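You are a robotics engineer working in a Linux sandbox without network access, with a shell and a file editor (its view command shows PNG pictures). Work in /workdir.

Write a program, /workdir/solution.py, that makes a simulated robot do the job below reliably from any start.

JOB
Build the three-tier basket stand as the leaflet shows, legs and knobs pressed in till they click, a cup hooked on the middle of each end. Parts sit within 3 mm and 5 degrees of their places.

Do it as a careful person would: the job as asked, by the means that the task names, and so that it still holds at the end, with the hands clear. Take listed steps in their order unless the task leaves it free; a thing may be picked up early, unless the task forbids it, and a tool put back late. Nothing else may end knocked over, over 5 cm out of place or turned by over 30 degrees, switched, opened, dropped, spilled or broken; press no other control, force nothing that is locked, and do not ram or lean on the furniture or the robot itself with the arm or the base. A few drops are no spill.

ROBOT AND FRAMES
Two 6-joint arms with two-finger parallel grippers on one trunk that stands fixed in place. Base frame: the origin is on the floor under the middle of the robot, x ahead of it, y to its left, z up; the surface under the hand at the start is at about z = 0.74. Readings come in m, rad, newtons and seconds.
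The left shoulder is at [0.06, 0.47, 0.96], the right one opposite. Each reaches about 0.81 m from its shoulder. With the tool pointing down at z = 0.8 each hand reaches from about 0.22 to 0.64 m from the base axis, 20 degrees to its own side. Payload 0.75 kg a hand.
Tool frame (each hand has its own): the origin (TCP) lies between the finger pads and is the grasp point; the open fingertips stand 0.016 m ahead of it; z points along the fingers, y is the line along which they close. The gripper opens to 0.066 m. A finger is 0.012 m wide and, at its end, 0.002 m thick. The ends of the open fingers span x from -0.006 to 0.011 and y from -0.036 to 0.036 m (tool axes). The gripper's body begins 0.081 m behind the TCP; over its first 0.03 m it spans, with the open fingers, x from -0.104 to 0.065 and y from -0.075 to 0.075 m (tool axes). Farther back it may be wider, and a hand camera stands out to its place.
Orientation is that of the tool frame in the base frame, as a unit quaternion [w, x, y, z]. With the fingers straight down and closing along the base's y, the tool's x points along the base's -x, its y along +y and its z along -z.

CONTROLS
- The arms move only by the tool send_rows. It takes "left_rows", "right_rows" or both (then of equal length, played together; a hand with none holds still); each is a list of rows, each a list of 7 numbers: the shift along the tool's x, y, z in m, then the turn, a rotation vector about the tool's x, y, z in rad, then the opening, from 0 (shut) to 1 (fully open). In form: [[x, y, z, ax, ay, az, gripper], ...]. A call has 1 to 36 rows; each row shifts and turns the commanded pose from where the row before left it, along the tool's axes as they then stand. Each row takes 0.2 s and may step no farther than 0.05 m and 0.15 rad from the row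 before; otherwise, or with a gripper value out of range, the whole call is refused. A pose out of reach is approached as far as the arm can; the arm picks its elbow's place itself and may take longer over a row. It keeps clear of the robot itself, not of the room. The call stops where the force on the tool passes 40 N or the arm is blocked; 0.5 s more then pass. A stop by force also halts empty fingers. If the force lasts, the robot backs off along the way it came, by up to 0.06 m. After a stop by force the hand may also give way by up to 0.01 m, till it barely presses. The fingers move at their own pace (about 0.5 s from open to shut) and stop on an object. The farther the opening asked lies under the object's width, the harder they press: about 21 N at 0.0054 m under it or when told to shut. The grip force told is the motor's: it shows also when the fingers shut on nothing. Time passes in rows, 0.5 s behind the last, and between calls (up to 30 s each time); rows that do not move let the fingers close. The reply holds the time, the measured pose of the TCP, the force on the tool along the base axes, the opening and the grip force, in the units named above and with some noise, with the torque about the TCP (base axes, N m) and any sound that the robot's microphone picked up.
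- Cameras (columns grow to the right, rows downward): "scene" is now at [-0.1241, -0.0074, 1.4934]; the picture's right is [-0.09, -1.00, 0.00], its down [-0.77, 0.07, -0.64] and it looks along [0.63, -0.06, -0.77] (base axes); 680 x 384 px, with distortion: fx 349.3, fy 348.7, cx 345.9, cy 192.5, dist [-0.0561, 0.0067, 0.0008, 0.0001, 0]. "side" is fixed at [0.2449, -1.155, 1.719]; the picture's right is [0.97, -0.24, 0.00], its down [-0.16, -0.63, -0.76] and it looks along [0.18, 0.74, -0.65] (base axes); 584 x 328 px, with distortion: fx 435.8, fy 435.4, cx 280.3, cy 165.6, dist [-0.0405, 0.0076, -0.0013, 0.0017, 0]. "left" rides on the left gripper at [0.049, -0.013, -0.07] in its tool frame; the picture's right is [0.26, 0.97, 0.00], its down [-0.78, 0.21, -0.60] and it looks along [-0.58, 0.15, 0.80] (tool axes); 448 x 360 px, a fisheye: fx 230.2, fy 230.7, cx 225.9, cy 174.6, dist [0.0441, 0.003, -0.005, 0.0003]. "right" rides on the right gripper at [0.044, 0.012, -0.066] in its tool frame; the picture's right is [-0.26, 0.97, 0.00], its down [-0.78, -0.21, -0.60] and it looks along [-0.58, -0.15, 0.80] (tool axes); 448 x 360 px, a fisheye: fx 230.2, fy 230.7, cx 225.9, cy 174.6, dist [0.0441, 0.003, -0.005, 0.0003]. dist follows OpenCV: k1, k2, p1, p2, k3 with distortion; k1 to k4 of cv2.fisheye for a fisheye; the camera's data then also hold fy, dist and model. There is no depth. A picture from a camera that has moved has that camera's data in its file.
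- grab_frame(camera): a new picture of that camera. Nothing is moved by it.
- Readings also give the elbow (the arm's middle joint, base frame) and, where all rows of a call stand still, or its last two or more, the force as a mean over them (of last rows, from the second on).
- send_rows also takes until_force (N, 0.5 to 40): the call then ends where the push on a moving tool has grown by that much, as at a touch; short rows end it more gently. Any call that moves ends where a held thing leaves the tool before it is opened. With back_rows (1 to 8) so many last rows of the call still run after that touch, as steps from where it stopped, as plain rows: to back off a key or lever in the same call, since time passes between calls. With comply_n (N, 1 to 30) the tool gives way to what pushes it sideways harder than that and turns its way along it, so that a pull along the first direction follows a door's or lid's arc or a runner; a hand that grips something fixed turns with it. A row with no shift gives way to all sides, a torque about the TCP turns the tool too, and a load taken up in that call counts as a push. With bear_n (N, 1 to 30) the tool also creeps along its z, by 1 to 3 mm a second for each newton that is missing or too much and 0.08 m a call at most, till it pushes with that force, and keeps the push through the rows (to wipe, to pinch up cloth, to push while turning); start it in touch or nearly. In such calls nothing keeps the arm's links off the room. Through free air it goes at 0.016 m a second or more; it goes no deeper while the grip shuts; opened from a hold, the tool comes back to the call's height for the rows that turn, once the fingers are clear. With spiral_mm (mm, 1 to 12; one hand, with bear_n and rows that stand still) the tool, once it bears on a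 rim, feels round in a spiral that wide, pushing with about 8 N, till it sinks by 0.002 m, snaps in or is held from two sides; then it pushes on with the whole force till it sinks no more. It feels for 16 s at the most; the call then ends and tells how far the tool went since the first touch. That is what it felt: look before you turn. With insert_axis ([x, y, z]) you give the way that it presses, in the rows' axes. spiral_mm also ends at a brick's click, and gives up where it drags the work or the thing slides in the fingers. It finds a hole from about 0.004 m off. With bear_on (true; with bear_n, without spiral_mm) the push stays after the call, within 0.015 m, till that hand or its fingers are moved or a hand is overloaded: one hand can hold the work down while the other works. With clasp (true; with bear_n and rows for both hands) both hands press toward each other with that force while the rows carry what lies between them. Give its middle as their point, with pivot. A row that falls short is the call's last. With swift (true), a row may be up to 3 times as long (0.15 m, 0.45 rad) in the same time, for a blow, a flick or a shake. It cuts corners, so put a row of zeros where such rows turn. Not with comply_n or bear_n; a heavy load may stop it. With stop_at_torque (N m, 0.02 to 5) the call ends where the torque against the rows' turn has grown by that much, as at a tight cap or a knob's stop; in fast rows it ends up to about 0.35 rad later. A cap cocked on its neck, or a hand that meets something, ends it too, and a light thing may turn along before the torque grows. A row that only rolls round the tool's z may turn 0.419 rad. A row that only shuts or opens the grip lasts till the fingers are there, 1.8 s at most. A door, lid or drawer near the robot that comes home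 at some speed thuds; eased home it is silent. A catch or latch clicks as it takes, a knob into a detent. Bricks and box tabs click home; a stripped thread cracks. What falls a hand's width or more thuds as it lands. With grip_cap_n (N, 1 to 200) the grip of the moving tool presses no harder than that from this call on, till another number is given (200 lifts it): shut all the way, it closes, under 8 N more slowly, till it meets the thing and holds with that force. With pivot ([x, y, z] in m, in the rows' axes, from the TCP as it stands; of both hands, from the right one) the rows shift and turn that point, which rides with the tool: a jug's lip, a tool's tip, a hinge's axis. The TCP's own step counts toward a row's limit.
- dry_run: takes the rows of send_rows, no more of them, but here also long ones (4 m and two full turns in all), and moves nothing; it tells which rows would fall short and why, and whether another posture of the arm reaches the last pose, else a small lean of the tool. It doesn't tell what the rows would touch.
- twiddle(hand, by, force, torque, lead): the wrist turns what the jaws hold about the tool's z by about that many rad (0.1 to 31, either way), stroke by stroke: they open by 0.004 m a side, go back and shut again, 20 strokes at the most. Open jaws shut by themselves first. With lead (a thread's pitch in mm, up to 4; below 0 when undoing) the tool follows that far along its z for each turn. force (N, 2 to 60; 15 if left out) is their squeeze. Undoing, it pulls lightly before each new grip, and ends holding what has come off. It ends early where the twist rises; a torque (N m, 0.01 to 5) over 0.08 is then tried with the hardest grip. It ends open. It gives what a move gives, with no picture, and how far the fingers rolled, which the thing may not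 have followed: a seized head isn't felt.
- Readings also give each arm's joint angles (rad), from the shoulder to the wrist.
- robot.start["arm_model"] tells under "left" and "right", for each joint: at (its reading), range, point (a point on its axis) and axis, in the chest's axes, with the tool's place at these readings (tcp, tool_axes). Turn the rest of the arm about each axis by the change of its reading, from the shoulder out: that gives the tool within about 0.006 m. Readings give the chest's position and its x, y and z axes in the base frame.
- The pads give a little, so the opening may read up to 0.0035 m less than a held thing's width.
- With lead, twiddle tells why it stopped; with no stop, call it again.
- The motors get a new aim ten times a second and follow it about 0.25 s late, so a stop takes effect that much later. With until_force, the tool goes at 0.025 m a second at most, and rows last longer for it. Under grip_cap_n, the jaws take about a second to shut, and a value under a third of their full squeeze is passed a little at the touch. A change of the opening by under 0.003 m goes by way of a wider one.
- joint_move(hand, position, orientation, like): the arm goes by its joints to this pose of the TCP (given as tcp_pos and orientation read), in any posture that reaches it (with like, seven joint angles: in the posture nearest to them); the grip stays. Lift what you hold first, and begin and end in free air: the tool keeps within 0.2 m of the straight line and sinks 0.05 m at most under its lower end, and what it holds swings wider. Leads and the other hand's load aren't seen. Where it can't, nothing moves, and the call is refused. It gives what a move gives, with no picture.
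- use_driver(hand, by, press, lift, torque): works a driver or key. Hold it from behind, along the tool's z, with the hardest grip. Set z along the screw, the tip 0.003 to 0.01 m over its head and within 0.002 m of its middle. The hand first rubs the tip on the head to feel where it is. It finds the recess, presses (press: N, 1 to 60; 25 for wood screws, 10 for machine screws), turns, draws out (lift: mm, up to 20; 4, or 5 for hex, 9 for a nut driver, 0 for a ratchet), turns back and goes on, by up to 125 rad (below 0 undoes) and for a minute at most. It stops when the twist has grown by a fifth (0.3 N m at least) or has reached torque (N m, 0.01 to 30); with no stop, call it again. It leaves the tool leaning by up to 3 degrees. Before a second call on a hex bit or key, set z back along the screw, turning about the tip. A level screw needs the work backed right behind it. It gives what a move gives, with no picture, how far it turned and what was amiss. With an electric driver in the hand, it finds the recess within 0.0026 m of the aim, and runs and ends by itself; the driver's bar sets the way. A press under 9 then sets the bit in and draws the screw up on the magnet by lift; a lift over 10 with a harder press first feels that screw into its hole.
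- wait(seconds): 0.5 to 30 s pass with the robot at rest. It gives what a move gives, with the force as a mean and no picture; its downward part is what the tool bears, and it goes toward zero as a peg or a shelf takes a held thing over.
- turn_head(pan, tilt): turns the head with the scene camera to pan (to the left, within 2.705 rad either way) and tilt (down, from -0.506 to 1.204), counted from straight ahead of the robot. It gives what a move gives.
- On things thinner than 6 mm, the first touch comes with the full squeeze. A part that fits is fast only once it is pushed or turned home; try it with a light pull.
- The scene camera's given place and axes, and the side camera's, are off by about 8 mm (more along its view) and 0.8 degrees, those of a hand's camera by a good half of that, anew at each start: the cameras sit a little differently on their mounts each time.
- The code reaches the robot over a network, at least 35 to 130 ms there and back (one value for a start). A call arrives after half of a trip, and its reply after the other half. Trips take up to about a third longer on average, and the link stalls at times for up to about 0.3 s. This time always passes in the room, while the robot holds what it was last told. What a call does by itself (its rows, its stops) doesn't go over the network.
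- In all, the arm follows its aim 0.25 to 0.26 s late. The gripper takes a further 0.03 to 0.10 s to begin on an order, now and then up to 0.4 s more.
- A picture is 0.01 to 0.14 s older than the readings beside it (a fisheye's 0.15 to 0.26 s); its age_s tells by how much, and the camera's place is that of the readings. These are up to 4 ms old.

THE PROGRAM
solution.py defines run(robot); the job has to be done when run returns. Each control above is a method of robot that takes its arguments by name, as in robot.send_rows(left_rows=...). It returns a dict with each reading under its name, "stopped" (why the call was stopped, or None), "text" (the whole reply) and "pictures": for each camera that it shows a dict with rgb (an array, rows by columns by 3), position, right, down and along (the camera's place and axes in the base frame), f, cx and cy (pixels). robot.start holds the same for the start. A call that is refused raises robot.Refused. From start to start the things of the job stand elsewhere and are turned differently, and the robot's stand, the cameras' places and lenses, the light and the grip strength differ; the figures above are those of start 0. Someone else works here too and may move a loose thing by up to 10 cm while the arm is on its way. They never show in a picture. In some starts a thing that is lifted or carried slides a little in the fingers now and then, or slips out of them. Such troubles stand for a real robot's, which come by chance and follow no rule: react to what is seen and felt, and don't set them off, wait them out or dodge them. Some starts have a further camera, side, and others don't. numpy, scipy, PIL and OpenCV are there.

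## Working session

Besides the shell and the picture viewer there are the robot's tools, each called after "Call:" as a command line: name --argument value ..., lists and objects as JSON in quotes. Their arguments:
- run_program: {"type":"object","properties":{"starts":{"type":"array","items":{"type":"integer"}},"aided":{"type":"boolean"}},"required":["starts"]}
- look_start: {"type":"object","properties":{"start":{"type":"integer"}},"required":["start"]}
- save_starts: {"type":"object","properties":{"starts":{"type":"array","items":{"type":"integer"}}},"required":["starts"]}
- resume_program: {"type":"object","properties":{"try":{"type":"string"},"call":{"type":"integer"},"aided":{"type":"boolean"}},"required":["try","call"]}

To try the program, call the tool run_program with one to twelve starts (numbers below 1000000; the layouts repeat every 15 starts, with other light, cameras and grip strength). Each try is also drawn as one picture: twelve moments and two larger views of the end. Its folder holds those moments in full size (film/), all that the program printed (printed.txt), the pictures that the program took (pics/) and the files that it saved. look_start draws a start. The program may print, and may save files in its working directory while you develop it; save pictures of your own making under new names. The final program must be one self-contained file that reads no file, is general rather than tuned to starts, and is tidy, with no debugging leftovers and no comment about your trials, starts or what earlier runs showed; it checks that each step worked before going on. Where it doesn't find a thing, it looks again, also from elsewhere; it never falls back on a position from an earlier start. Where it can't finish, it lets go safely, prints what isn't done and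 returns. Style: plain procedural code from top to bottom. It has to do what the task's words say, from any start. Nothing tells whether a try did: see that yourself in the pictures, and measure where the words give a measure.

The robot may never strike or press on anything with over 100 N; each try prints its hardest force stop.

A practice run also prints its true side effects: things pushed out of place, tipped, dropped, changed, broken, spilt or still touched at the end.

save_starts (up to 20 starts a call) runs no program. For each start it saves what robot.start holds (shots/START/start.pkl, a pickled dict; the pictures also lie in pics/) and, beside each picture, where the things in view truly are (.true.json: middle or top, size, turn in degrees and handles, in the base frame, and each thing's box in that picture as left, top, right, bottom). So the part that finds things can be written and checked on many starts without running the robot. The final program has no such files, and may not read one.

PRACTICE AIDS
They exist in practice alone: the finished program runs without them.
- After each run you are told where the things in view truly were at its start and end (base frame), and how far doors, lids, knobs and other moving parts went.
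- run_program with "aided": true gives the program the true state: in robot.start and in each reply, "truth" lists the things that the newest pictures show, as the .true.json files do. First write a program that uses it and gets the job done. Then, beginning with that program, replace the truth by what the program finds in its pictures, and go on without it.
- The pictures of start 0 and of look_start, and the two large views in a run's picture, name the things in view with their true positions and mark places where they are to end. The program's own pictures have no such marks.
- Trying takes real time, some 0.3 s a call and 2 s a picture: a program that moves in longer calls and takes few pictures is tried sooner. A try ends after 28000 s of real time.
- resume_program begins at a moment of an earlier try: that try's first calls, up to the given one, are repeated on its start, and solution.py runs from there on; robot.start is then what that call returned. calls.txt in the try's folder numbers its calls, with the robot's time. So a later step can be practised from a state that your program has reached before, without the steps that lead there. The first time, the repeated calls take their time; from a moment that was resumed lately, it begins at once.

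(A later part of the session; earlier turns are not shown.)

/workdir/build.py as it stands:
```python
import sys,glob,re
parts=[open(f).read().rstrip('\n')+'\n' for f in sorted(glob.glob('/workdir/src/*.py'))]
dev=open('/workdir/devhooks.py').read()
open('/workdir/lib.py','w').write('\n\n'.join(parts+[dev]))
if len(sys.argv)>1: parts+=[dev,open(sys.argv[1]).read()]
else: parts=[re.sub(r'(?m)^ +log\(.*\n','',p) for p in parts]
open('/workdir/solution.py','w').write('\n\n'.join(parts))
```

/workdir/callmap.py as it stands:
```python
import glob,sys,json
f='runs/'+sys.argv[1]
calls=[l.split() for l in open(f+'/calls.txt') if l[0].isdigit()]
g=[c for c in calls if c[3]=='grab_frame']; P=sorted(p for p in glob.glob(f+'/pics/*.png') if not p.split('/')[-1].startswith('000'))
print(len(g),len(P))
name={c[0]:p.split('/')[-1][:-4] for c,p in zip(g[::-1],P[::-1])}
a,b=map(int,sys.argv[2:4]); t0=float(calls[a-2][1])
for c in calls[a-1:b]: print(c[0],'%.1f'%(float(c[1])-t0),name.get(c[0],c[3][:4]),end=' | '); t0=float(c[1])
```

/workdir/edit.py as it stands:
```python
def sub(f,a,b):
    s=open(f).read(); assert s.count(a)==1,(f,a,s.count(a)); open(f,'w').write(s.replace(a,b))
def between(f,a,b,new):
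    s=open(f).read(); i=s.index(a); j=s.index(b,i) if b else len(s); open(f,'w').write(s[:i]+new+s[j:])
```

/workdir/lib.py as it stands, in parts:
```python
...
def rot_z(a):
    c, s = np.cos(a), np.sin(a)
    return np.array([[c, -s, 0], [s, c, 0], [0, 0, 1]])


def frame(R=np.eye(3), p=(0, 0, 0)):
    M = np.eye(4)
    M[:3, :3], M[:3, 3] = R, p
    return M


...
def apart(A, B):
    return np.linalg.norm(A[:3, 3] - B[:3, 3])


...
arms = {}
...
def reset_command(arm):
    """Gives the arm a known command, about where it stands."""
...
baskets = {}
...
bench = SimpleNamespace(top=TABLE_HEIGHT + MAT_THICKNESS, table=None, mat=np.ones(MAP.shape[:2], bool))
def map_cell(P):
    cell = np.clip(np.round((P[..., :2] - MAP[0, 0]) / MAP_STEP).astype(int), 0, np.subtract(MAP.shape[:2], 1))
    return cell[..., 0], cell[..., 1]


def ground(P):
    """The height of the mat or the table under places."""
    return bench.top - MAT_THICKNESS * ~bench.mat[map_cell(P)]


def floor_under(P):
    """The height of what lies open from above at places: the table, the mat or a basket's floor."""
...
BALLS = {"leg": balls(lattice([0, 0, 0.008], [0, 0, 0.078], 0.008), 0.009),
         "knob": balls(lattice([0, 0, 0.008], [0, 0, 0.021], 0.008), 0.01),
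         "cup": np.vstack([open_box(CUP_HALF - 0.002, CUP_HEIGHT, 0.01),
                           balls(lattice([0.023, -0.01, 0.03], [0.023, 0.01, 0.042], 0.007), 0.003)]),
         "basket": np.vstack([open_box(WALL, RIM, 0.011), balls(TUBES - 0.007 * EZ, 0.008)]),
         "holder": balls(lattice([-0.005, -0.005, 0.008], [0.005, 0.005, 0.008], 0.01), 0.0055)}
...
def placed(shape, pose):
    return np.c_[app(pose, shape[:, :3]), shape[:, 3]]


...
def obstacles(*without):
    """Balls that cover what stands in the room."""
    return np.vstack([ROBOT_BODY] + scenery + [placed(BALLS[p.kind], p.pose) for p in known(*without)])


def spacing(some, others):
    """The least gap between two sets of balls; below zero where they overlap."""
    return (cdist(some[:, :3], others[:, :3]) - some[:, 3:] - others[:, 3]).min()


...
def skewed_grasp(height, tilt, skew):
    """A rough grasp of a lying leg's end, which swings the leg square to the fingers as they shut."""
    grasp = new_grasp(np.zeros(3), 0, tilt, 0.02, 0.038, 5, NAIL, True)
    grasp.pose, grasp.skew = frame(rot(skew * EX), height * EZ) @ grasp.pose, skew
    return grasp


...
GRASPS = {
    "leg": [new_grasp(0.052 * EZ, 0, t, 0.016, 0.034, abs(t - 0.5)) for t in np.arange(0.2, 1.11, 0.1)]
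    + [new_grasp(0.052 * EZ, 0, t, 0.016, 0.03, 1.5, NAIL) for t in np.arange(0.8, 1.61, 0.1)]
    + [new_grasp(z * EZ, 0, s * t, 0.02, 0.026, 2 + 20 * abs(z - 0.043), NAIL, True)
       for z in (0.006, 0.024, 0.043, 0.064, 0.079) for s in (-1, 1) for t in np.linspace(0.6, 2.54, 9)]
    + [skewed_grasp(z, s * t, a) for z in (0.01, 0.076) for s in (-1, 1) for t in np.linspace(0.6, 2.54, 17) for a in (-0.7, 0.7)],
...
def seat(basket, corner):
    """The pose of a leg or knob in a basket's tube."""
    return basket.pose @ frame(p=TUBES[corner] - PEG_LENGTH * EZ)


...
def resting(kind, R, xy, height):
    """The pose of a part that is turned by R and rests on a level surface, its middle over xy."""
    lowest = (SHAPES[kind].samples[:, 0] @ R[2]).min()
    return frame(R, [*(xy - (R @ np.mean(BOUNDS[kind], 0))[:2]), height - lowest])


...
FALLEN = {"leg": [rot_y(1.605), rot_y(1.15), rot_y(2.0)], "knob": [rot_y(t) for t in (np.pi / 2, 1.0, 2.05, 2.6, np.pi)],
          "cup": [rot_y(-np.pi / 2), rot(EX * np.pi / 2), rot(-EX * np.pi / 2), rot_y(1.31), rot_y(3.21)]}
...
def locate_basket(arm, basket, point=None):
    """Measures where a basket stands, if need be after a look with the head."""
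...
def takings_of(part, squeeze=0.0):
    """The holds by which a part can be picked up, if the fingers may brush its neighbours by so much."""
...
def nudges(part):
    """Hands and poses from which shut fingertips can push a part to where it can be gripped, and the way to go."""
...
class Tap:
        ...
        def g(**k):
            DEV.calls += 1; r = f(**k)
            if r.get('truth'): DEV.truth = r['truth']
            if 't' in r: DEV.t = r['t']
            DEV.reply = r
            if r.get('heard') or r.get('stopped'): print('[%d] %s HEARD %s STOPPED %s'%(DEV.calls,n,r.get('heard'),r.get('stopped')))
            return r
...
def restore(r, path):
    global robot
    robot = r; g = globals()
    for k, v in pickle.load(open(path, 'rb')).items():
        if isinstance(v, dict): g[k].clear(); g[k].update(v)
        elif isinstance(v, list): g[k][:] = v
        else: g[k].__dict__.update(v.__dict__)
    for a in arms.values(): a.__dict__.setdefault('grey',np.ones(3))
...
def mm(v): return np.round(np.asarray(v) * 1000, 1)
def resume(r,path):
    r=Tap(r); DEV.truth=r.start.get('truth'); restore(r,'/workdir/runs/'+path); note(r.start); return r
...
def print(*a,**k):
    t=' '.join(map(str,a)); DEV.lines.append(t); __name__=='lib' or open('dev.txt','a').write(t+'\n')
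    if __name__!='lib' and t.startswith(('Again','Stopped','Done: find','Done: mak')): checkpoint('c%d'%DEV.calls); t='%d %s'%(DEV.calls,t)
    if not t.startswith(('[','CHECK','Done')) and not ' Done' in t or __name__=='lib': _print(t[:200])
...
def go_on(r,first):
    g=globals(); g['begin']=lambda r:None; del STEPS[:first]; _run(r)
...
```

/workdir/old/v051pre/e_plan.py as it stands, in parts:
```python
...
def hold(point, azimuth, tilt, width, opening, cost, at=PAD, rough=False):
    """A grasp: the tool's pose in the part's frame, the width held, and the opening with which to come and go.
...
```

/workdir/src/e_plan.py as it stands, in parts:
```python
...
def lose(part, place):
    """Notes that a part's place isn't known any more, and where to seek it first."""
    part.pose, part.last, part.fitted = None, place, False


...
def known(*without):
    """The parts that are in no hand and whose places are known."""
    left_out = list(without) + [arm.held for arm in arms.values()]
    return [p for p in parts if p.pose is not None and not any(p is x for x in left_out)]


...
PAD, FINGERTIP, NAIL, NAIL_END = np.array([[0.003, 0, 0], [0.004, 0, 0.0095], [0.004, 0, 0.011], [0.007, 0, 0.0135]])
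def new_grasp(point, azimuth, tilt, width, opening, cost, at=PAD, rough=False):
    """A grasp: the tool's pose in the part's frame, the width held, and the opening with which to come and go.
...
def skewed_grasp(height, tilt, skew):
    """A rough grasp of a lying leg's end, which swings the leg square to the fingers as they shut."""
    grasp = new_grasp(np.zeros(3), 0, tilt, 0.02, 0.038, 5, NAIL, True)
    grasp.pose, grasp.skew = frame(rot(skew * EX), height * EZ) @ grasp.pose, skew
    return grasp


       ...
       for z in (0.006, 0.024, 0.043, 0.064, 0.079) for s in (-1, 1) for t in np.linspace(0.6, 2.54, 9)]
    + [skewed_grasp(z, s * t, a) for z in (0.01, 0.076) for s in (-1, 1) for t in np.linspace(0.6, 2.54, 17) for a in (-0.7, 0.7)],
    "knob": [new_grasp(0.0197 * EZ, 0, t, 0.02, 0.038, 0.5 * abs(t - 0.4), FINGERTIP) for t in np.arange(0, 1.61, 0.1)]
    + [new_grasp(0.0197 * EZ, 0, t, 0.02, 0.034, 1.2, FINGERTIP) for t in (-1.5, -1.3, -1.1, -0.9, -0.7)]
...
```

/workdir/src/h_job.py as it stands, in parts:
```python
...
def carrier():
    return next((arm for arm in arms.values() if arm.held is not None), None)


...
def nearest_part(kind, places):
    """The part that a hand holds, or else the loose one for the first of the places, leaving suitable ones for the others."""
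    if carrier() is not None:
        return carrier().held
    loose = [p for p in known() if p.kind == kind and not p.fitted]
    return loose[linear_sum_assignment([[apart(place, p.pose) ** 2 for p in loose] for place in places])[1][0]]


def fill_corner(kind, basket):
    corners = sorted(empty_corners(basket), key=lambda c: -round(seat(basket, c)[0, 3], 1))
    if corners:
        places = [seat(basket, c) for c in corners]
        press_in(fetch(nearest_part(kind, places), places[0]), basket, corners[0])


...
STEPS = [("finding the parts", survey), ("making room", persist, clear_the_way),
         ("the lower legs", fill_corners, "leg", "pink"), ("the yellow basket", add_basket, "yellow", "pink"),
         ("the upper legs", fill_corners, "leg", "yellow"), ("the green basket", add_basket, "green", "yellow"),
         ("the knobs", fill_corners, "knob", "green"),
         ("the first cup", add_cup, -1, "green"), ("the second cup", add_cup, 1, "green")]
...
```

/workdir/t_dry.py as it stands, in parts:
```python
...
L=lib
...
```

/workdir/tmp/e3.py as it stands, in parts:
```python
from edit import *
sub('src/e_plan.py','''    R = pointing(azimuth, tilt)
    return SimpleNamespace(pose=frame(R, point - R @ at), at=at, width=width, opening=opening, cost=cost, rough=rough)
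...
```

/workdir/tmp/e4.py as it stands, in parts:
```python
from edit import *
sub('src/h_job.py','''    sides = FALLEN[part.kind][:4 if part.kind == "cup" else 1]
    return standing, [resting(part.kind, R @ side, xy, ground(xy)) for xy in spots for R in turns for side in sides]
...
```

```bash
cd /workdir && cat t_dry.py | head -30; ls runs/067_start147 | head -3; ls runs/*/ck_basket2.pkl | tail -30 | tr '\n' ' '
cat > t_mc2.py <<'E'
from off import *
import lib as L, time, sys, multiprocessing as mp
F=sorted(glob.glob('runs/0[5-7]*/ck_basket2.pkl'))[-24:]
ALL=GRASPS['leg']; SQUARE=[g for g in ALL if not g.skew]
WIDE=SQUARE+[skewed_grasp(z,s*t,a) for z in (0.01,0.076) for s in (-1,1) for t in np.linspace(0.6,2.54,17) for a in (-0.9,-0.5,0.5,0.9)]
def can(part,G):
    GRASPS['leg']=G
    if takings_of(part,0.006) : return 't'
    return 'n' if any(nudges(part)) else '-'
def trial(k):
    rng=np.random.default_rng(k); restore(None,F[k%len(F)]); L.log=lambda *a:None
    for a in arms.values(): a.held=None
    loose=[p for p in parts if p.kind=='leg' and not p.fitted]; part=loose[rng.integers(len(loose))]; old=part.pose; room=obstacles(part)
    end=seat(baskets['yellow'],rng.integers(4)); centre=old[:2,3]+(end-old)[:2,3]*rng.uniform(0,1)
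    while True:
        xy=centre+rng.uniform(.02,.14)*rot_z(rng.uniform(0,7))[:2,0]
        pose=resting('leg',rot_z(rng.uniform(0,7))@FALLEN['leg'][0],xy,ground(xy)); own=placed(BALLS['leg'],pose)
        if bench.table[map_cell(xy)] and xy[0]>.26 and floor_under(xy)==ground(xy) and spacing(own,room)>0.001 and ground(own).max()<=ground(xy): break
    part.pose=pose; r=[can(part,SQUARE)]
    if r[0]!='t':
        r+=[can(part,ALL),can(part,WIDE)]
        for p in loose:
            if p is not part: p.pose=None
        r+=['|',can(part,SQUARE),can(part,ALL)]
    return ''.join(r),mm(xy).round().tolist()
if __name__=='__main__':
    import collections
    with mp.Pool(2) as P: R=P.map(trial,range(int(sys.argv[1])),1)
    print(collections.Counter(r[0] for r in R)); print([r for r in R if r[0][0]=='-'])
E
time timeout 560 python3 t_mc2.py 160
```

```text
# dry planning of the whole job, no robot
import sys,time
from off import *
L=lib
def follow(arm,path,speed=0,free=True): arm.q=np.array(path[-1])
def set_grip(arm,o): arm.opening=o if o else getattr(arm,'want',0)
def look(arm,point,**k):
    for M in views(arm,point,**k):
        if go_to(arm,M): return True
    raise Setback('no view')
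L.basket_in_hand=lambda a:a.in_hand
def sight(arm,b,guess,point=None):
    look(arm,middle('basket',guess) if point is None else point); return SimpleNamespace(picture=dict(eye=np.eye(4)),pose=guess,cov=np.eye(6)*1e-8,count=[99,1,9])
_grip=L.grip
def grip(part,hold,planned): hold.arm.want=hold.grasp.width; _grip(part,hold,planned)
def press(*a): heard.add('snap')
flip=[0]
def see_hung(cup,b,end):
    point=app(b.pose,[end*.08,0,RIM]); arm=min(arms.values(),key=lambda a:np.linalg.norm(true_pose(a)[:3,3]-point))
    look(arm,point,square_to=.5*b.pose[:3,1],flattest=.75); flip[0]^=1; return .003*flip[0]
out=[]
def log(w,*a):
    if w=='plan' and a[2] is None: out.append('%s:%s'%(a[0].kind[0],'-' if a[1] is None else '%s%.1f/%.1f'%(a[1].arm.name[0].upper(),a[1].cost,np.pi-lean(a[1].grasp.pose))))
    if w=='drag': out.append('drag %s %s'%(a[0],mm(a[2]).round()))
    if w=='relay': out.append('>%s%.1f%s'%(a[1].arm.name[0].upper(),a[1].cost,(a[2][:3,3]*100).round().astype(int)))
for k,v in dict(learn_play=lambda *a:None,follow=follow,set_grip=set_grip,sight=sight,grip=grip,press=press,see_hung=see_hung,log=log,snap=lambda a:None,relocate=lambda *a:True,check_load=lambda a:None,relax=lambda *a:None,see_basket=lambda *a:None,print=lambda t:t.startswith('Done') or out.append('\n   '+t+'\n')).items(): setattr(L,k,v)
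L.begin=lambda r:None; del STEPS[0]
def nofind(*a): return None
L.find_basket=nofind
def search(*a):
calls.txt
film
film.png
runs/055_start94/ck_basket2.pkl runs/055_start95/ck_basket2.pkl runs/055_start96/ck_basket2.pkl runs/055_start97/ck_basket2.pkl runs/055_start98/ck_basket2.pkl runs/056_start100/ck_basket2.pkl runs/056_start102/ck_basket2.pkl runs/056_start103/ck_basket2.pkl runs/056_start104/ck_basket2.pkl runs/056_start105/ck_basket2.pkl runs/056_start106/ck_basket2.pkl runs/056_start107/ck_basket2.pkl runs/056_start108/ck_basket2.pkl runs/056_start109/ck_basket2.pkl runs/056_start110/ck_basket2.pkl runs/056_start99/ck_basket2.pkl runs/072_start147/ck_basket2.pkl runs/072_start148/ck_basket2.pkl runs/072_start150/ck_basket2.pkl runs/072_start153/ck_basket2.pkl runs/072_start154/ck_basket2.pkl runs/072_start155/ck_basket2.pkl runs/073_start149/ck_basket2.pkl runs/073_start151/ck_basket2.pkl runs/073_start153/ck_basket2.pkl runs/073_start154/ck_basket2.pkl runs/073_start156/ck_basket2.pkl runs/073_start157/ck_basket2.pkl runs/075_start159/ck_basket2.pkl runs/075_start163/ck_basket2.pkl 
real	9m20.019s
user	0m0.646s
sys	0m0.113s
```

```bash
cd /workdir && pkill -f t_mc2; sed -i 's/^    with mp.Pool(2) as P: R=.*/    R=[]\n    for k in range(int(sys.argv[2]),int(sys.argv[1]),2):\n        t=time.time(); R.append(trial(k)); print(k,R[-1],"%.0fs"%(time.time()-t),flush=True)/' t_mc2.py && sed -i 's/^import lib as L, time/import lib as L, time/; s/^    while True:$/    for _ in range(3000):/' t_mc2.py && (OMP_NUM_THREADS=1 OPENBLAS_NUM_THREADS=1 timeout 100 python3 t_mc2.py 160 0 > tmp/mc0.txt 2>&1 & OMP_NUM_THREADS=1 OPENBLAS_NUM_THREADS=1 timeout 100 python3 t_mc2.py 160 1 > tmp/mc1.txt 2>&1; wait); cat tmp/mc0.txt tmp/mc1.txt | wc -l;  grep -hv "('t'" tmp/mc0.txt tmp/mc1.txt
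```

```text
14
0 ('---|tt', [642.0, 113.0]) 31s
8 ('--t|-t', [594.0, 102.0]) 27s
1 ('-tt|-t', [458.0, -192.0]) 16s
9 ('ntt|nt', [560.0, 34.0]) 6s
11 ('---|-t', [544.0, -134.0]) 32s
13 ('--t|tt', [510.0, -219.0]) 22s
```

```bash
cd /workdir && cat > tmp/e5.py <<'E'
from edit import *
sub('src/e_plan.py','''    + [skewed_grasp(z, s * t, a) for z in (0.01, 0.076) for s in (-1, 1) for t in np.linspace(0.6, 2.54, 17) for a in (-0.7, 0.7)],
''','''    + [skewed_grasp(z, s * t, s2 * a) for z in (0.01, 0.076) for s in (-1, 1) for t in np.linspace(0.6, 2.54, 17)
       for s2 in (-1, 1) for a in (0.5, 0.9)],
'''.replace('s2 * a','a').replace('for s2 in (-1, 1) for a in (0.5, 0.9)','for a in (-0.9, -0.5, 0.5, 0.9)'))
sub('src/e_plan.py','''grasp = new_grasp(np.zeros(3), 0, tilt, 0.02, 0.038, 5, NAIL, True)''','''grasp = new_grasp(np.zeros(3), 0, tilt, 0.02, 0.026 + 0.018 * abs(skew), 4 + 2 * abs(skew), NAIL, True)''')
sub('src/h_job.py','''    """The part that a hand holds, or else the loose one for the first of the places, leaving suitable ones for the others."""
    if carrier() is not None:
        return carrier().held
    loose = [p for p in known() if p.kind == kind and not p.fitted]
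    return loose[linear_sum_assignment([[apart(place, p.pose) ** 2 for p in loose] for place in places])[1][0]]
''','''    """The part that a hand holds, or else the loose one for the first of the places, leaving suitable ones for the others.

    One that is hemmed in waits till last, when its neighbours are gone.
    """
    if carrier() is not None:
        return carrier().held
    loose = [p for p in known() if p.kind == kind and not p.fitted]
    while True:
        costs = [[apart(place, p.pose) ** 2 for p in loose] for place in places[:len(loose)]]
        part = loose.pop(linear_sum_assignment(costs)[1][0])
        if not loose or any(not hold.grasp.skew for hold in takings_of(part)):
            return part
''')
E
PYTHONPATH=. python3 tmp/e5.py && cat > exp24.py <<'E'
def test(r):
    r=resume(r,'075_start159/ck_basket2.pkl'); g=globals()
    for a in arms.values(): a.grip=1.0; reset_command(a)
    leg=min((p for p in parts if p.kind=='leg' and not p.fitted),key=lambda p:np.linalg.norm(p.pose[:2,3]-[.615,.08]))
    lose(leg,frame(p=[.615,.03,.78]))
    locate_basket(arms['right'],baskets['yellow'])
    del STEPS[5:]
    go_on(r,4)
E
python3 build.py exp24.py
```

```text
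(no output)
```

Call:
resume_program --try "074_start159" --call 274 --aided true

```text
start 159: the program ran to its end; ended at 780 s after 126 calls; force stops 0; side effects: none; picture: runs/082_start159/film.png
truly, at the start (base frame, m): yellow tier basket middle [0.469, 0.213, 0.766], turned 104.0 degrees; green tier basket middle [0.449, -0.404, 0.766], turned -124.0 degrees; hook-on cup middle [0.639, -0.572, 0.765], turned 105.0 degrees; hook-on cup middle [0.483, 0.038, 0.771], turned 110.0 degrees; push-in leg middle [0.615, -0.015, 0.793], turned -90.0 degrees; push-in leg middle [0.615, 0.032, 0.793], turned -90.0 degrees; push-in leg middle [0.615, 0.079, 0.793], turned -90.0 degrees; push-in leg middle [0.615, 0.126, 0.793], turned -90.0 degrees; push-in leg middle [0.615, -0.305, 0.793], turned -90.0 degrees; push-in leg middle [0.615, -0.352, 0.793], turned -90.0 degrees; push-in leg middle [0.615, -0.399, 0.793], turned -90.0 degrees; push-in leg middle [0.615, -0.446, 0.793], turned -90.0 degrees; corner knob middle [0.448, -0.156, 0.764], turned 0.0 degrees; corner knob middle [0.369, -0.01, 0.764], turned 167.0 degrees; corner knob middle [0.35, 0.056, 0.755], turned 147.0 degrees; corner knob middle [0.454, -0.064, 0.764], turned -144.0 degrees
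truly, at the end (base frame, m): yellow tier basket middle [0.548, -0.16, 0.862], turned 88.0 degrees; green tier basket middle [0.449, -0.404, 0.766], turned -124.0 degrees; hook-on cup middle [0.637, -0.568, 0.762], turned 103.0 degrees; hook-on cup middle [0.483, 0.037, 0.771], turned 110.0 degrees; push-in leg middle [0.611, -0.071, 0.815], turned -72.0 degrees; push-in leg middle [0.682, 0.032, 0.749], turned 106.0 degrees; push-in leg middle [0.49, -0.068, 0.815], turned -132.0 degrees; push-in leg middle [0.611, -0.071, 0.91], turned -71.0 degrees; push-in leg middle [0.485, -0.249, 0.815], turned -131.0 degrees; push-in leg middle [0.606, -0.252, 0.815], turned -153.0 degrees; push-in leg middle [0.485, -0.249, 0.91], turned -72.0 degrees; push-in leg middle [0.606, -0.252, 0.91], turned -130.0 degrees; corner knob middle [0.448, -0.156, 0.764], turned 0.0 degrees; corner knob middle [0.369, -0.01, 0.764], turned 167.0 degrees; corner knob middle [0.35, 0.056, 0.755], turned 147.0 degrees; corner knob middle [0.454, -0.064, 0.764], turned -144.0 degrees
114 Again, since the fingers missed the leg.
125 Stopped, since no hand can bring the leg to its place. Not done: the upper legs.
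end call 126 t 780.3 cpu 63 MB 172
```

```bash
cd /workdir; grep -v "advance\|lineup\|press\|stir" $(ls -d runs/*_start159 | tail -1)/dev.txt | cut -c1-190 | head -80
```

```text
[13] found leg 0.58[625.  22. 771.]/103 0.33x[461. -48. 791.]/114 0.21[419.  57. 748.]/0 0.21x[476. -66. 748.]/67
[15] plan leg at [ 616.2 -452.2  751.8] right cost 0.23 tilt 0.5
[19] relocate leg 0.73 [ 0.4 -0.1 -0.8  0.   0.  -0. ]
[26] grip 14.6 [-0.8 -1.5 -0. ]
[28] load leg 0.70 [ 0.7  1.2 -1.  -7.  -0.3  3.3] true [-1.6  6.8 -1. ] tilt 1/0
[32] load leg 0.71 [ 1.8  0.5 -1.  -0.   0.8 -0.1] true [-1.6  6.8 -2.9] tilt 1/0
[39] send_rows HEARD snap STOPPED None
[39] enter [0.8 0.3 2.3] F[-0.8 -0.1  4.4] {'snap'}
CHECKPOINT leg5 call 42 t 608.1 cpu 29
[42] done leg
[42] plan leg at [620.1 121.3 753.8] left cost 3.50 tilt 1.1
[46] relocate leg 0.63 [ 1.6  1.9 -1.5  0.  -0.  -0. ]
[53] grip 14.5 [-0.3  0.3  0.2]
[55] load leg 0.54 [-0.5 -0.5 -0.4  3.   0.5 -5.3] true [-5.6  3.2 -2.9] tilt 1/0
[59] load leg 0.63 [-0.3 -0.4 -0.3  2.4  0.3 -4.4] true [-2.6  4.6 -1.8] tilt 0/0
[66] enter [1.3 0.2 6.1] F[ 1.4 -0.3  1.3] set()
[67] send_rows HEARD snap STOPPED None
CHECKPOINT leg6 call 70 t 661.5 cpu 32
[70] done leg
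[70] plan leg at [ 616.4 -405.1  752.1] right cost 0.19 tilt 0.4
[73] relocate leg 0.75 [ 0.4  0.4 -0.5  0.  -0.  -0. ]
[83] grip 14.5 [-1.1  0.3 -1.3]
[85] load leg 0.68 [-0.7  0.2  0.2  1.9  0.7 -0.8] true [-2.5  5.5 -1.3] tilt 1/0
[89] load leg 0.74 [ 0.2  0.3  0.4  2.5 -0.1 -0.8] true [-2.6  5.2 -2.3] tilt 1/0
[96] enter [-0.1  0.   3.2] F[0.4 0.8 3.8] set()
[97] send_rows HEARD snap STOPPED None
CHECKPOINT leg7 call 100 t 706.2 cpu 35
[100] done leg
[100] plan leg at [624.8  22.3 771.4] NONE
[100] relay leg by left cost 10.38 tilt 2.0 to [496.  246.  751.4] lean 1.6
[104] relocate leg 0.56 [-2.1  2.   0.6 -0.5  1.  13.9]
[111] grip 0.0 [-1.1  0.3 -0.2]
Again, since the fingers missed the leg.
CHECKPOINT c114 call 114 t 733.5 cpu 37
[123] found leg 0.62[680. -17. 754.]/92 0.62[680. -17. 754.]/92 0.43[611. -63. 752.]/0 0.41x[460. -52. 782.]/110
[125] plan leg at [680.  -17.2 753.7] NONE
Stopped, since no hand can bring the leg to its place. Not done: the upper legs.
CHECKPOINT c125 call 125 t 771.2 cpu 63
end call 126 t 780.3 cpu 63 MB 172
```

```bash
cd /workdir && python3 callmap.py 082_start159 101 125 2>/dev/null | tail -1; ls runs/082_start159/pics/*.png | tail -9; grep "^\[10[4-9]\]\|^\[11[0-4]\]" runs/082_start159/dev.txt; python3 - <<'E'
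import glob,cv2,numpy as np
P=sorted(glob.glob('/workdir/runs/082_start159/pics/*.png'))[-6:]
ims=[cv2.resize(cv2.imread(p),(448,360)) for p in P]
cv2.imwrite('/workdir/tmp/a.png',np.vstack([np.hstack(ims[:3]),np.hstack(ims[3:])]))
E
```

```text
101 0.2 grab | 102 2.1 send | 103 1.1 send | 104 1.0 send | 105 1.3 send | 106 1.2 send | 107 1.3 send | 108 1.2 send | 109 1.5 send | 110 2.7 send | 111 0.1 grab | 112 3.7 send | 113 0.1 grab | 114 3.5 send | 115 0.2 grab | 116 1.7 send | 117 1.0 send | 118 1.4 send | 119 1.3 send | 120 1.0 send | 121 1.1 send | 122 1.0 send | 123 1.3 send | 124 4.6 send | 125 1.1 send | runs/082_start159/pics/405_right.png
runs/082_start159/pics/407_right.png
runs/082_start159/pics/409_right.png
runs/082_start159/pics/425_left.png
runs/082_start159/pics/439_left.png
runs/082_start159/pics/441_left.png
runs/082_start159/pics/443_left.png
runs/082_start159/pics/445_left.png
runs/082_start159/pics/447_left.png
[104] relocate leg 0.56 [-2.1  2.   0.6 -0.5  1.  13.9]
[105] lineup [-1.9 -0.8 -1.4] F[-7.  0.  1.]
[106] lineup [-0.1 -0.3  1.2] F[-7.  1.  1.]
[107] advance [0.6 0.8 0.5] F[-8.  1.  2.]
[108] advance [-0.   0.2 -0.6] F[-7.  0.  2.]
[109] advance [ 0.   0.1 -0.5] F[-8.  0.  1.]
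[110] advance [-0.3  0.6 -0.5] F[-9.  1.  2.]
[111] grip 0.0 [-1.1  0.3 -0.2]
```

View /workdir/tmp/a.png

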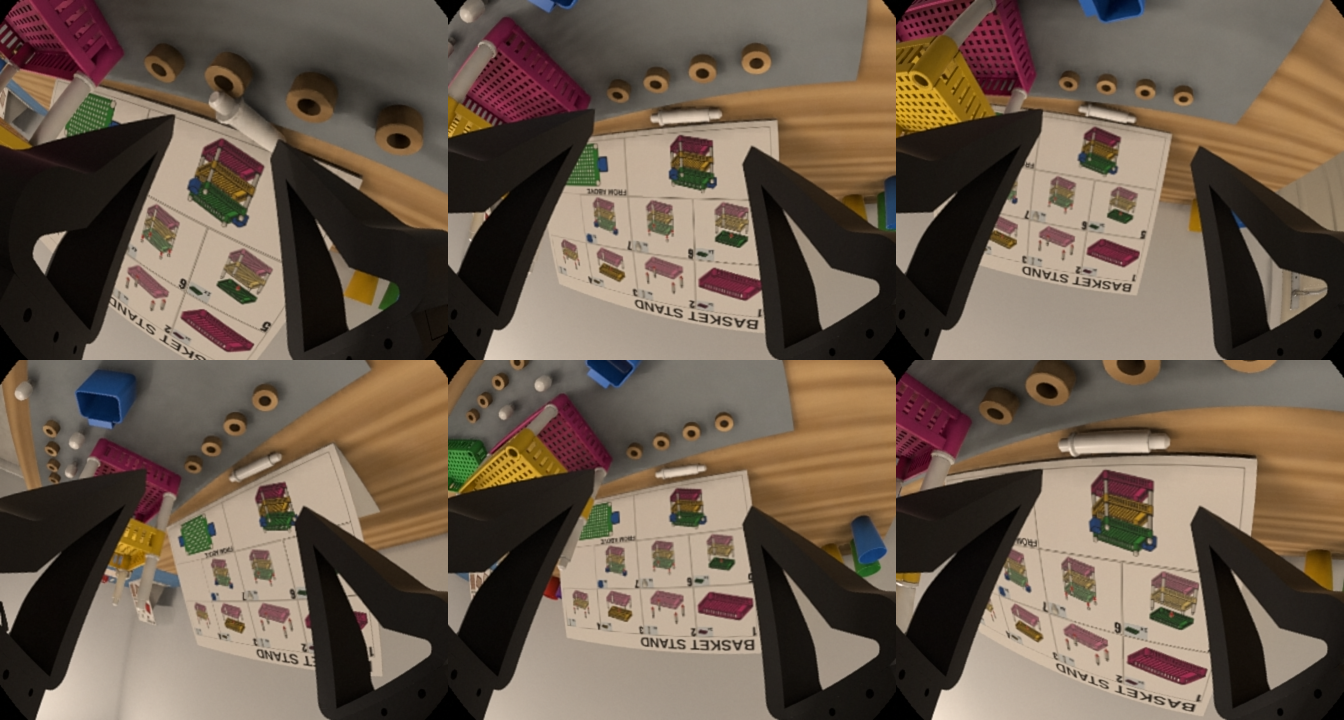

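```bash
cd /workdir && ls tmp/src_before_skew && cat tmp/e5.py | tail -40 && for f in src/*.py; do diff -q $f tmp/src_before_skew/$(basename $f); done
```

```text
a_geometry.py
b_arm.py
c_vision.py
d_calib.py
e_plan.py
f_small.py
g_look.py
h_job.py
from edit import *
sub('src/e_plan.py','''    + [skewed_grasp(z, s * t, a) for z in (0.01, 0.076) for s in (-1, 1) for t in np.linspace(0.6, 2.54, 17) for a in (-0.7, 0.7)],
''','''    + [skewed_grasp(z, s * t, s2 * a) for z in (0.01, 0.076) for s in (-1, 1) for t in np.linspace(0.6, 2.54, 17)
       for s2 in (-1, 1) for a in (0.5, 0.9)],
'''.replace('s2 * a','a').replace('for s2 in (-1, 1) for a in (0.5, 0.9)','for a in (-0.9, -0.5, 0.5, 0.9)'))
sub('src/e_plan.py','''grasp = new_grasp(np.zeros(3), 0, tilt, 0.02, 0.038, 5, NAIL, True)''','''grasp = new_grasp(np.zeros(3), 0, tilt, 0.02, 0.026 + 0.018 * abs(skew), 4 + 2 * abs(skew), NAIL, True)''')
sub('src/h_job.py','''    """The part that a hand holds, or else the loose one for the first of the places, leaving suitable ones for the others."""
    if carrier() is not None:
        return carrier().held
    loose = [p for p in known() if p.kind == kind and not p.fitted]
    return loose[linear_sum_assignment([[apart(place, p.pose) ** 2 for p in loose] for place in places])[1][0]]
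''','''    """The part that a hand holds, or else the loose one for the first of the places, leaving suitable ones for the others.

    One that is hemmed in waits till last, when its neighbours are gone.
    """
    if carrier() is not None:
        return carrier().held
    loose = [p for p in known() if p.kind == kind and not p.fitted]
    while True:
        costs = [[apart(place, p.pose) ** 2 for p in loose] for place in places[:len(loose)]]
        part = loose.pop(linear_sum_assignment(costs)[1][0])
        if not loose or any(not hold.grasp.skew for hold in takings_of(part)):
            return part
''')
Files src/e_plan.py and tmp/src_before_skew/e_plan.py differ
Files src/h_job.py and tmp/src_before_skew/h_job.py differ
```

```bash
cd /workdir && diff tmp/src_before_skew/h_job.py src/h_job.py; diff tmp/src_before_skew/e_plan.py src/e_plan.py
```

```text
113c113,115
<     arm.in_hand = arm.gripped = shift(gap(inv(true_pose(arm)) @ goal) * [1, 0, 1, 0, 1, 0]) @ inv(grasp.pose)
---
>     pinch = frame(p=app(grasp.pose, grasp.at))
>     square = pinch @ frame(rot(-grasp.skew * EX)) @ inv(pinch) @ grasp.pose
>     arm.in_hand = arm.gripped = shift(gap(inv(true_pose(arm)) @ goal) * [1, 0, 1, 0, 1, 0]) @ inv(square)
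170c172
<     """Lists of poses in which a small part can rest well clear of all else: standing, and lying."""
---
>     """Lists of poses in which a small part can be left well clear of all else: standing, lying, and a leg also aslant."""
180,181c182,184
<     sides = FALLEN[part.kind][:4 if part.kind == "cup" else 1]
<     return standing, [resting(part.kind, R @ side, xy, ground(xy)) for xy in spots for R in turns for side in sides]
---
>     groups = {"cup": [FALLEN["cup"][:4]], "knob": [FALLEN["knob"][:1]], "leg": [FALLEN["leg"][:1], FALLEN["leg"][1:]]}[part.kind]
>     lying = [[resting(part.kind, R @ side, xy, ground(xy)) for xy in spots for R in turns for side in sides] for sides in groups]
>     return [standing] + lying
324c327
<     for spots in free_spots(part, obstacles()) + ([part.taken_from],):
---
>     for spots in free_spots(part, obstacles()) + [[part.taken_from]]:
558c561,564
<     """The part that a hand holds, or else the loose one for the first of the places, leaving suitable ones for the others."""
---
>     """The part that a hand holds, or else the loose one for the first of the places, leaving suitable ones for the others.
> 
>     One that is hemmed in waits till last, when its neighbours are gone.
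>     """
562c568,572
<     return loose[linear_sum_assignment([[apart(place, p.pose) ** 2 for p in loose] for place in places])[1][0]]
---
>     while True:
>         costs = [[apart(place, p.pose) ** 2 for p in loose] for place in places[:len(loose)]]
>         part = loose.pop(linear_sum_assignment(costs)[1][0])
>         if not loose or any(not hold.grasp.skew for hold in takings_of(part)):
>             return part
168c168,175
<     return SimpleNamespace(pose=frame(R, point - R @ at), at=at, width=width, opening=opening, cost=cost, rough=rough)
---
>     return SimpleNamespace(pose=frame(R, point - R @ at), at=at, width=width, opening=opening, cost=cost, rough=rough, skew=0)
> 
> 
> def skewed_grasp(height, tilt, skew):
>     """A rough grasp of a lying leg's end, which swings the leg square to the fingers as they shut."""
>     grasp = new_grasp(np.zeros(3), 0, tilt, 0.02, 0.026 + 0.018 * abs(skew), 4 + 2 * abs(skew), NAIL, True)
>     grasp.pose, grasp.skew = frame(rot(skew * EX), height * EZ) @ grasp.pose, skew
>     return grasp
185c192,194
<        for z in (0.006, 0.024, 0.043, 0.064, 0.079) for s in (-1, 1) for t in np.linspace(0.6, 2.54, 9)],
---
>        for z in (0.006, 0.024, 0.043, 0.064, 0.079) for s in (-1, 1) for t in np.linspace(0.6, 2.54, 9)]
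>     + [skewed_grasp(z, s * t, a) for z in (0.01, 0.076) for s in (-1, 1) for t in np.linspace(0.6, 2.54, 17)
>        for a in (-0.9, -0.5, 0.5, 0.9)],
```

```bash
cd /workdir && mkdir -p tmp/src_with_skew && cp src/*.py tmp/src_with_skew/ && cp tmp/src_before_skew/*.py src/ && cat > tmp/e6.py <<'EOF'
from edit import *
sub('src/h_job.py','''    """The part that a hand holds, or else the loose one for the first of the places, leaving suitable ones for the others."""
    if carrier() is not None:
        return carrier().held
    loose = [p for p in known() if p.kind == kind and not p.fitted]
    return loose[linear_sum_assignment([[apart(place, p.pose) ** 2 for p in loose] for place in places])[1][0]]
''','''    """The part that a hand holds, or else the loose one for the first of the places, leaving suitable ones for the others.

    One that is hemmed in waits till last, when its neighbours are gone.
    """
    if carrier() is not None:
        return carrier().held
    loose = [p for p in known() if p.kind == kind and not p.fitted]
    while True:
        costs = [[apart(place, p.pose) ** 2 for p in loose] for place in places[:len(loose)]]
        part = loose.pop(linear_sum_assignment(costs)[1][0])
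        if not loose or takings_of(part):
            return part
''')
EOF
PYTHONPATH=. python3 tmp/e6.py && python3 build.py && python3 unused.py; python3 -c "import solution; print('ok')"; wc -l solution.py; awk 'length>130' solution.py | wc -l; grep -n "log(\|pickle\|open(" solution.py | head; grep -n "def takings_of" -A22 solution.py; diff old/v074/solution.py solution.py
```

```text
unused top ['run']
dups []
begin shadows {'robot'}
solid UNDEFINED {'hollow'}
run shadows {'robot'}
long lines 0 of 2335 129
ok
2335 solution.py
0
1081:        image = cv2.GaussianBlur(np.log(picture["rgb"] + np.float32(25)), (0, 0), 0.8)
1894:def takings_of(part, squeeze=0.0):
1895-    """The holds by which a part can be picked up, if the fingers may brush its neighbours by so much."""
1896-    if carrier() is not None:
1897-        return [present_hold(carrier())]
1898-    room = obstacles(part)
1899-    choices = serving(holds(part), part, part.pose, room - [0, 0, 0, squeeze])
1900-    return [h for h in choices if not between_pads(h.stance @ h.grasp.pose, h.grasp.opening, room)]
1901-
1902-
1903-def nudges(part):
1904-    """Hands and poses from which shut fingertips can push a part to where it can be gripped, and the way to go."""
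1905-    room, own, centre = obstacles(part), placed(BALLS[part.kind], part.pose), middle(part.kind, part.pose)
1906-    least, everything = min(0, spacing(own, room)) - 0.002, obstacles()
1907-    for length, k in itertools.product((0.035, 0.07, 0.13, 0.2), range(24)):
1908-        along = rot_z(k * np.pi / 12) @ EX
1909-        swept = [own + np.r_[distance * along, 0] for distance in np.linspace(0.1, 1, 10) * length]
1910-        if not all(spacing(P, room) > least and ground(P).max() <= ground(own).max() for P in swept):
1911-            continue
1912-        if bench.table[map_cell(swept[-1])].all() and serving(holds(part), part, moved(part.pose, 0.7 * length * along), room):
1913-            behind = centre - (((centre - own[:, :3]) @ along + own[:, 3]).max() + 0.011) * along
1914-            behind[2], way = floor_under(behind) + 0.005, (length + 0.008) * along
1915-            for arm, turn, tilt in itertools.product(arms.values(), (0, -0.5, 0.5, -1, 1), (0.15, 0.45, 0.75, 1.0)):
1916-                R = pointing(heading(behind - arm.shoulder) + turn, tilt)
1492c1492,1494
<         return [seek_turned(pictures, kind, [resting(kind, rot_z(a), xy, height) for a in np.arange(10) * np.pi / 5], things)]
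---
>         first = seek_turned(pictures, kind, [resting(kind, rot_z(a), xy, height) for a in np.arange(10) * np.pi / 5], things)
>         upright = resting(kind, rot_z(heading(first[1][:3, 0])), middle(kind, first[1])[:2], height)
>         return [max(first, seek_turned(pictures, kind, [upright], things), key=lambda found: found[0])]
1731c1733
<     slip, turns = 0.012, [0]
---
>     slip, turns = (0.012, [0]) if kind == "knob" else (0.025, np.arange(-9, 10) * 0.08)
1733c1735
<         slip, turns, picture["opening"] = 0.025, np.arange(-9, 10) * 0.08, arm.grasp.width + 0.004
---
>         picture["opening"] = arm.grasp.width + 0.004
2093a2096,2103
> def is_lifted(arm, basket, point):
>     """Whether the hand's picture shows a point of a basket above its place."""
>     sighting = see_basket(snap(arm), basket.colour, basket.pose)
>     if sighting is None or sighting.count[0] < 15:
>         return False
>     return app(eye(sighting.picture) @ sighting.pose @ inv(basket.pose), point)[2] > point[2] + 0.005
> 
> 
2112,2113c2122,2125
<         slide(arm, moved(goal, 0.028 * EZ))
<         raise Setback("the cup's hook missed the rim")
---
>         slide(arm, moved(true_pose(arm), 0.005 * EZ))
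>         if not is_lifted(arm, basket, app(place, hook[:3, 3])):
>             slide(arm, moved(goal, 0.028 * EZ))
>             raise Setback("the cup's hook missed the rim")
2218c2230,2233
<     """The part that a hand holds, or else the loose one for the first of the places, leaving suitable ones for the others."""
---
>     """The part that a hand holds, or else the loose one for the first of the places, leaving suitable ones for the others.
> 
>     One that is hemmed in waits till last, when its neighbours are gone.
>     """
2222c2237,2241
<     return loose[linear_sum_assignment([[apart(place, p.pose) ** 2 for p in loose] for place in places])[1][0]]
---
>     while True:
>         costs = [[apart(place, p.pose) ** 2 for p in loose] for place in places[:len(loose)]]
>         part = loose.pop(linear_sum_assignment(costs)[1][0])
>         if not loose or takings_of(part):
>             return part
```

```bash
cd /workdir && sed -n 2225,2335p solution.py; grep -n "def known" -A5 solution.py
```

```text
            print("Again, since %s." % trouble)
    raise GiveUp("it went wrong too often")


def nearest_part(kind, places):
    """The part that a hand holds, or else the loose one for the first of the places, leaving suitable ones for the others.

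    One that is hemmed in waits till last, when its neighbours are gone.
    """
    if carrier() is not None:
        return carrier().held
    loose = [p for p in known() if p.kind == kind and not p.fitted]
    while True:
        costs = [[apart(place, p.pose) ** 2 for p in loose] for place in places[:len(loose)]]
        part = loose.pop(linear_sum_assignment(costs)[1][0])
        if not loose or takings_of(part):
            return part


def fill_corner(kind, basket):
    corners = sorted(empty_corners(basket), key=lambda c: -round(seat(basket, c)[0, 3], 1))
    if corners:
        places = [seat(basket, c) for c in corners]
        press_in(fetch(nearest_part(kind, places), places[0]), basket, corners[0])


def fill_corners(kind, colour):
    while empty_corners(baskets[colour]):
        persist(fill_corner, kind, baskets[colour])


def measure_for(part, place, basket, point=None):
    """Measures a basket with the hand that is to bring a part to a place on it, so that this arm's errors cancel."""
    room = obstacles(part)
    choices = serving(takings_of(part), part, place, room) or serving(holds(part), part, place, room)
    arm = other(carrier()) if carrier() is not None else choices[0].arm if choices else arms["right"]
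    park(other(arm))
    set_grip(arm, FULL_OPENING)
    locate_basket(arm, basket, point)


def put_on(basket, lower):
    if carrier() is None:
        measure_for(basket, moved(lower.pose, TIER * EZ), lower)
    stack(fetch(basket, moved(lower.pose, TIER * EZ)), lower)


def add_basket(colour, lower):
    persist(put_on, baskets[colour], baskets[lower])


def hook_on(basket, end):
    cups = [p for p in parts if p.kind == "cup"]
    if not any(p.fitted and apart(p.pose, hanger(basket, end)) < 0.03 for p in cups):
        ends = [end] + [-end] * (sum(not p.fitted for p in cups) - 1)
        cup = nearest_part("cup", [hanger(basket, e) for e in ends])
        measure_for(cup, hanger(basket, end), basket, app(basket.pose, [end * 0.04, 0, RIM]))
        hang(fetch(cup, hanger(basket, end)), basket, end)
    cup = min(cups, key=lambda p: apart(p.pose, hanger(basket, end)))
    centre_cup(cup, basket, end)


def add_cup(end, colour):
    persist(hook_on, baskets[colour], end)


def clear_the_way():
    """Moves the knobs and cups that no hand would get at beside the finished stand."""
    tiers = [moved(baskets["pink"].pose, k * TIER * EZ) for k in range(3)]
    stand = [placed(BALLS["basket"], M) for M in tiers]
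    stand += [placed(BALLS["leg"], M @ frame(p=tube - PEG_LENGTH * EZ)) for M in tiers[:2] for tube in TUBES]
    top = SimpleNamespace(pose=tiers[2])
    for part in [p for p in parts if p.kind in ("knob", "cup")]:
        later = np.vstack([obstacles(part, *[p for p in parts if p.kind in ("leg", "basket")])] + stand)
        if all(hold.cost > 2 for hold in serving(holds(part), part, part.pose, later)):
            places = [seat(top, c) for c in range(4)] if part.kind == "knob" else [hanger(top, e) for e in (-1, 1)]
            settings = serving(holds(part), part, min(places, key=lambda place: apart(place, part.pose)), later)
            relay(part, settings, later)


STEPS = [("finding the parts", survey), ("making room", persist, clear_the_way),
         ("the lower legs", fill_corners, "leg", "pink"), ("the yellow basket", add_basket, "yellow", "pink"),
         ("the upper legs", fill_corners, "leg", "yellow"), ("the green basket", add_basket, "green", "yellow"),
         ("the knobs", fill_corners, "knob", "green"),
         ("the first cup", add_cup, -1, "green"), ("the second cup", add_cup, 1, "green")]


def withdraw():
    """Leaves the hands empty and clear of the work."""
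    for last_try, arm in itertools.product((False, False, True), arms.values()):
        try:
            if holding(arm) and "snap" not in heard and not last_try:
                put_away(arm)
            if arm.held is not None:
                advance(arm, moved(true_pose(arm), (bench.top - true_pose(arm)[2, 3]) * EZ))
                let_go(arm, true_pose(arm) @ arm.in_hand)
            park(arm)
        except (GiveUp, Setback, robot.Refused) as trouble:
            print("While clearing away, %s." % trouble)


def run(robot):
    begin(robot)
    for done, (name, step, *details) in enumerate(STEPS):
        try:
            step(*details)
        except Exception as trouble:
            print("Stopped, since %s. Not done: %s." % (trouble, ", ".join(s[0] for s in STEPS[done:])))
            break
        print("Done: %s." % name)
    withdraw()
750:def known(*without):
751-    """The parts that are in no hand and whose places are known."""
752-    left_out = list(without) + [arm.held for arm in arms.values()]
753-    return [p for p in parts if p.pose is not None and not any(p is x for x in left_out)]
754-
755-
```

```bash
cd /workdir && mkdir -p old/v083 && cp solution.py old/v083/ && cp -r src old/v083/
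```

```text
(no output)
```

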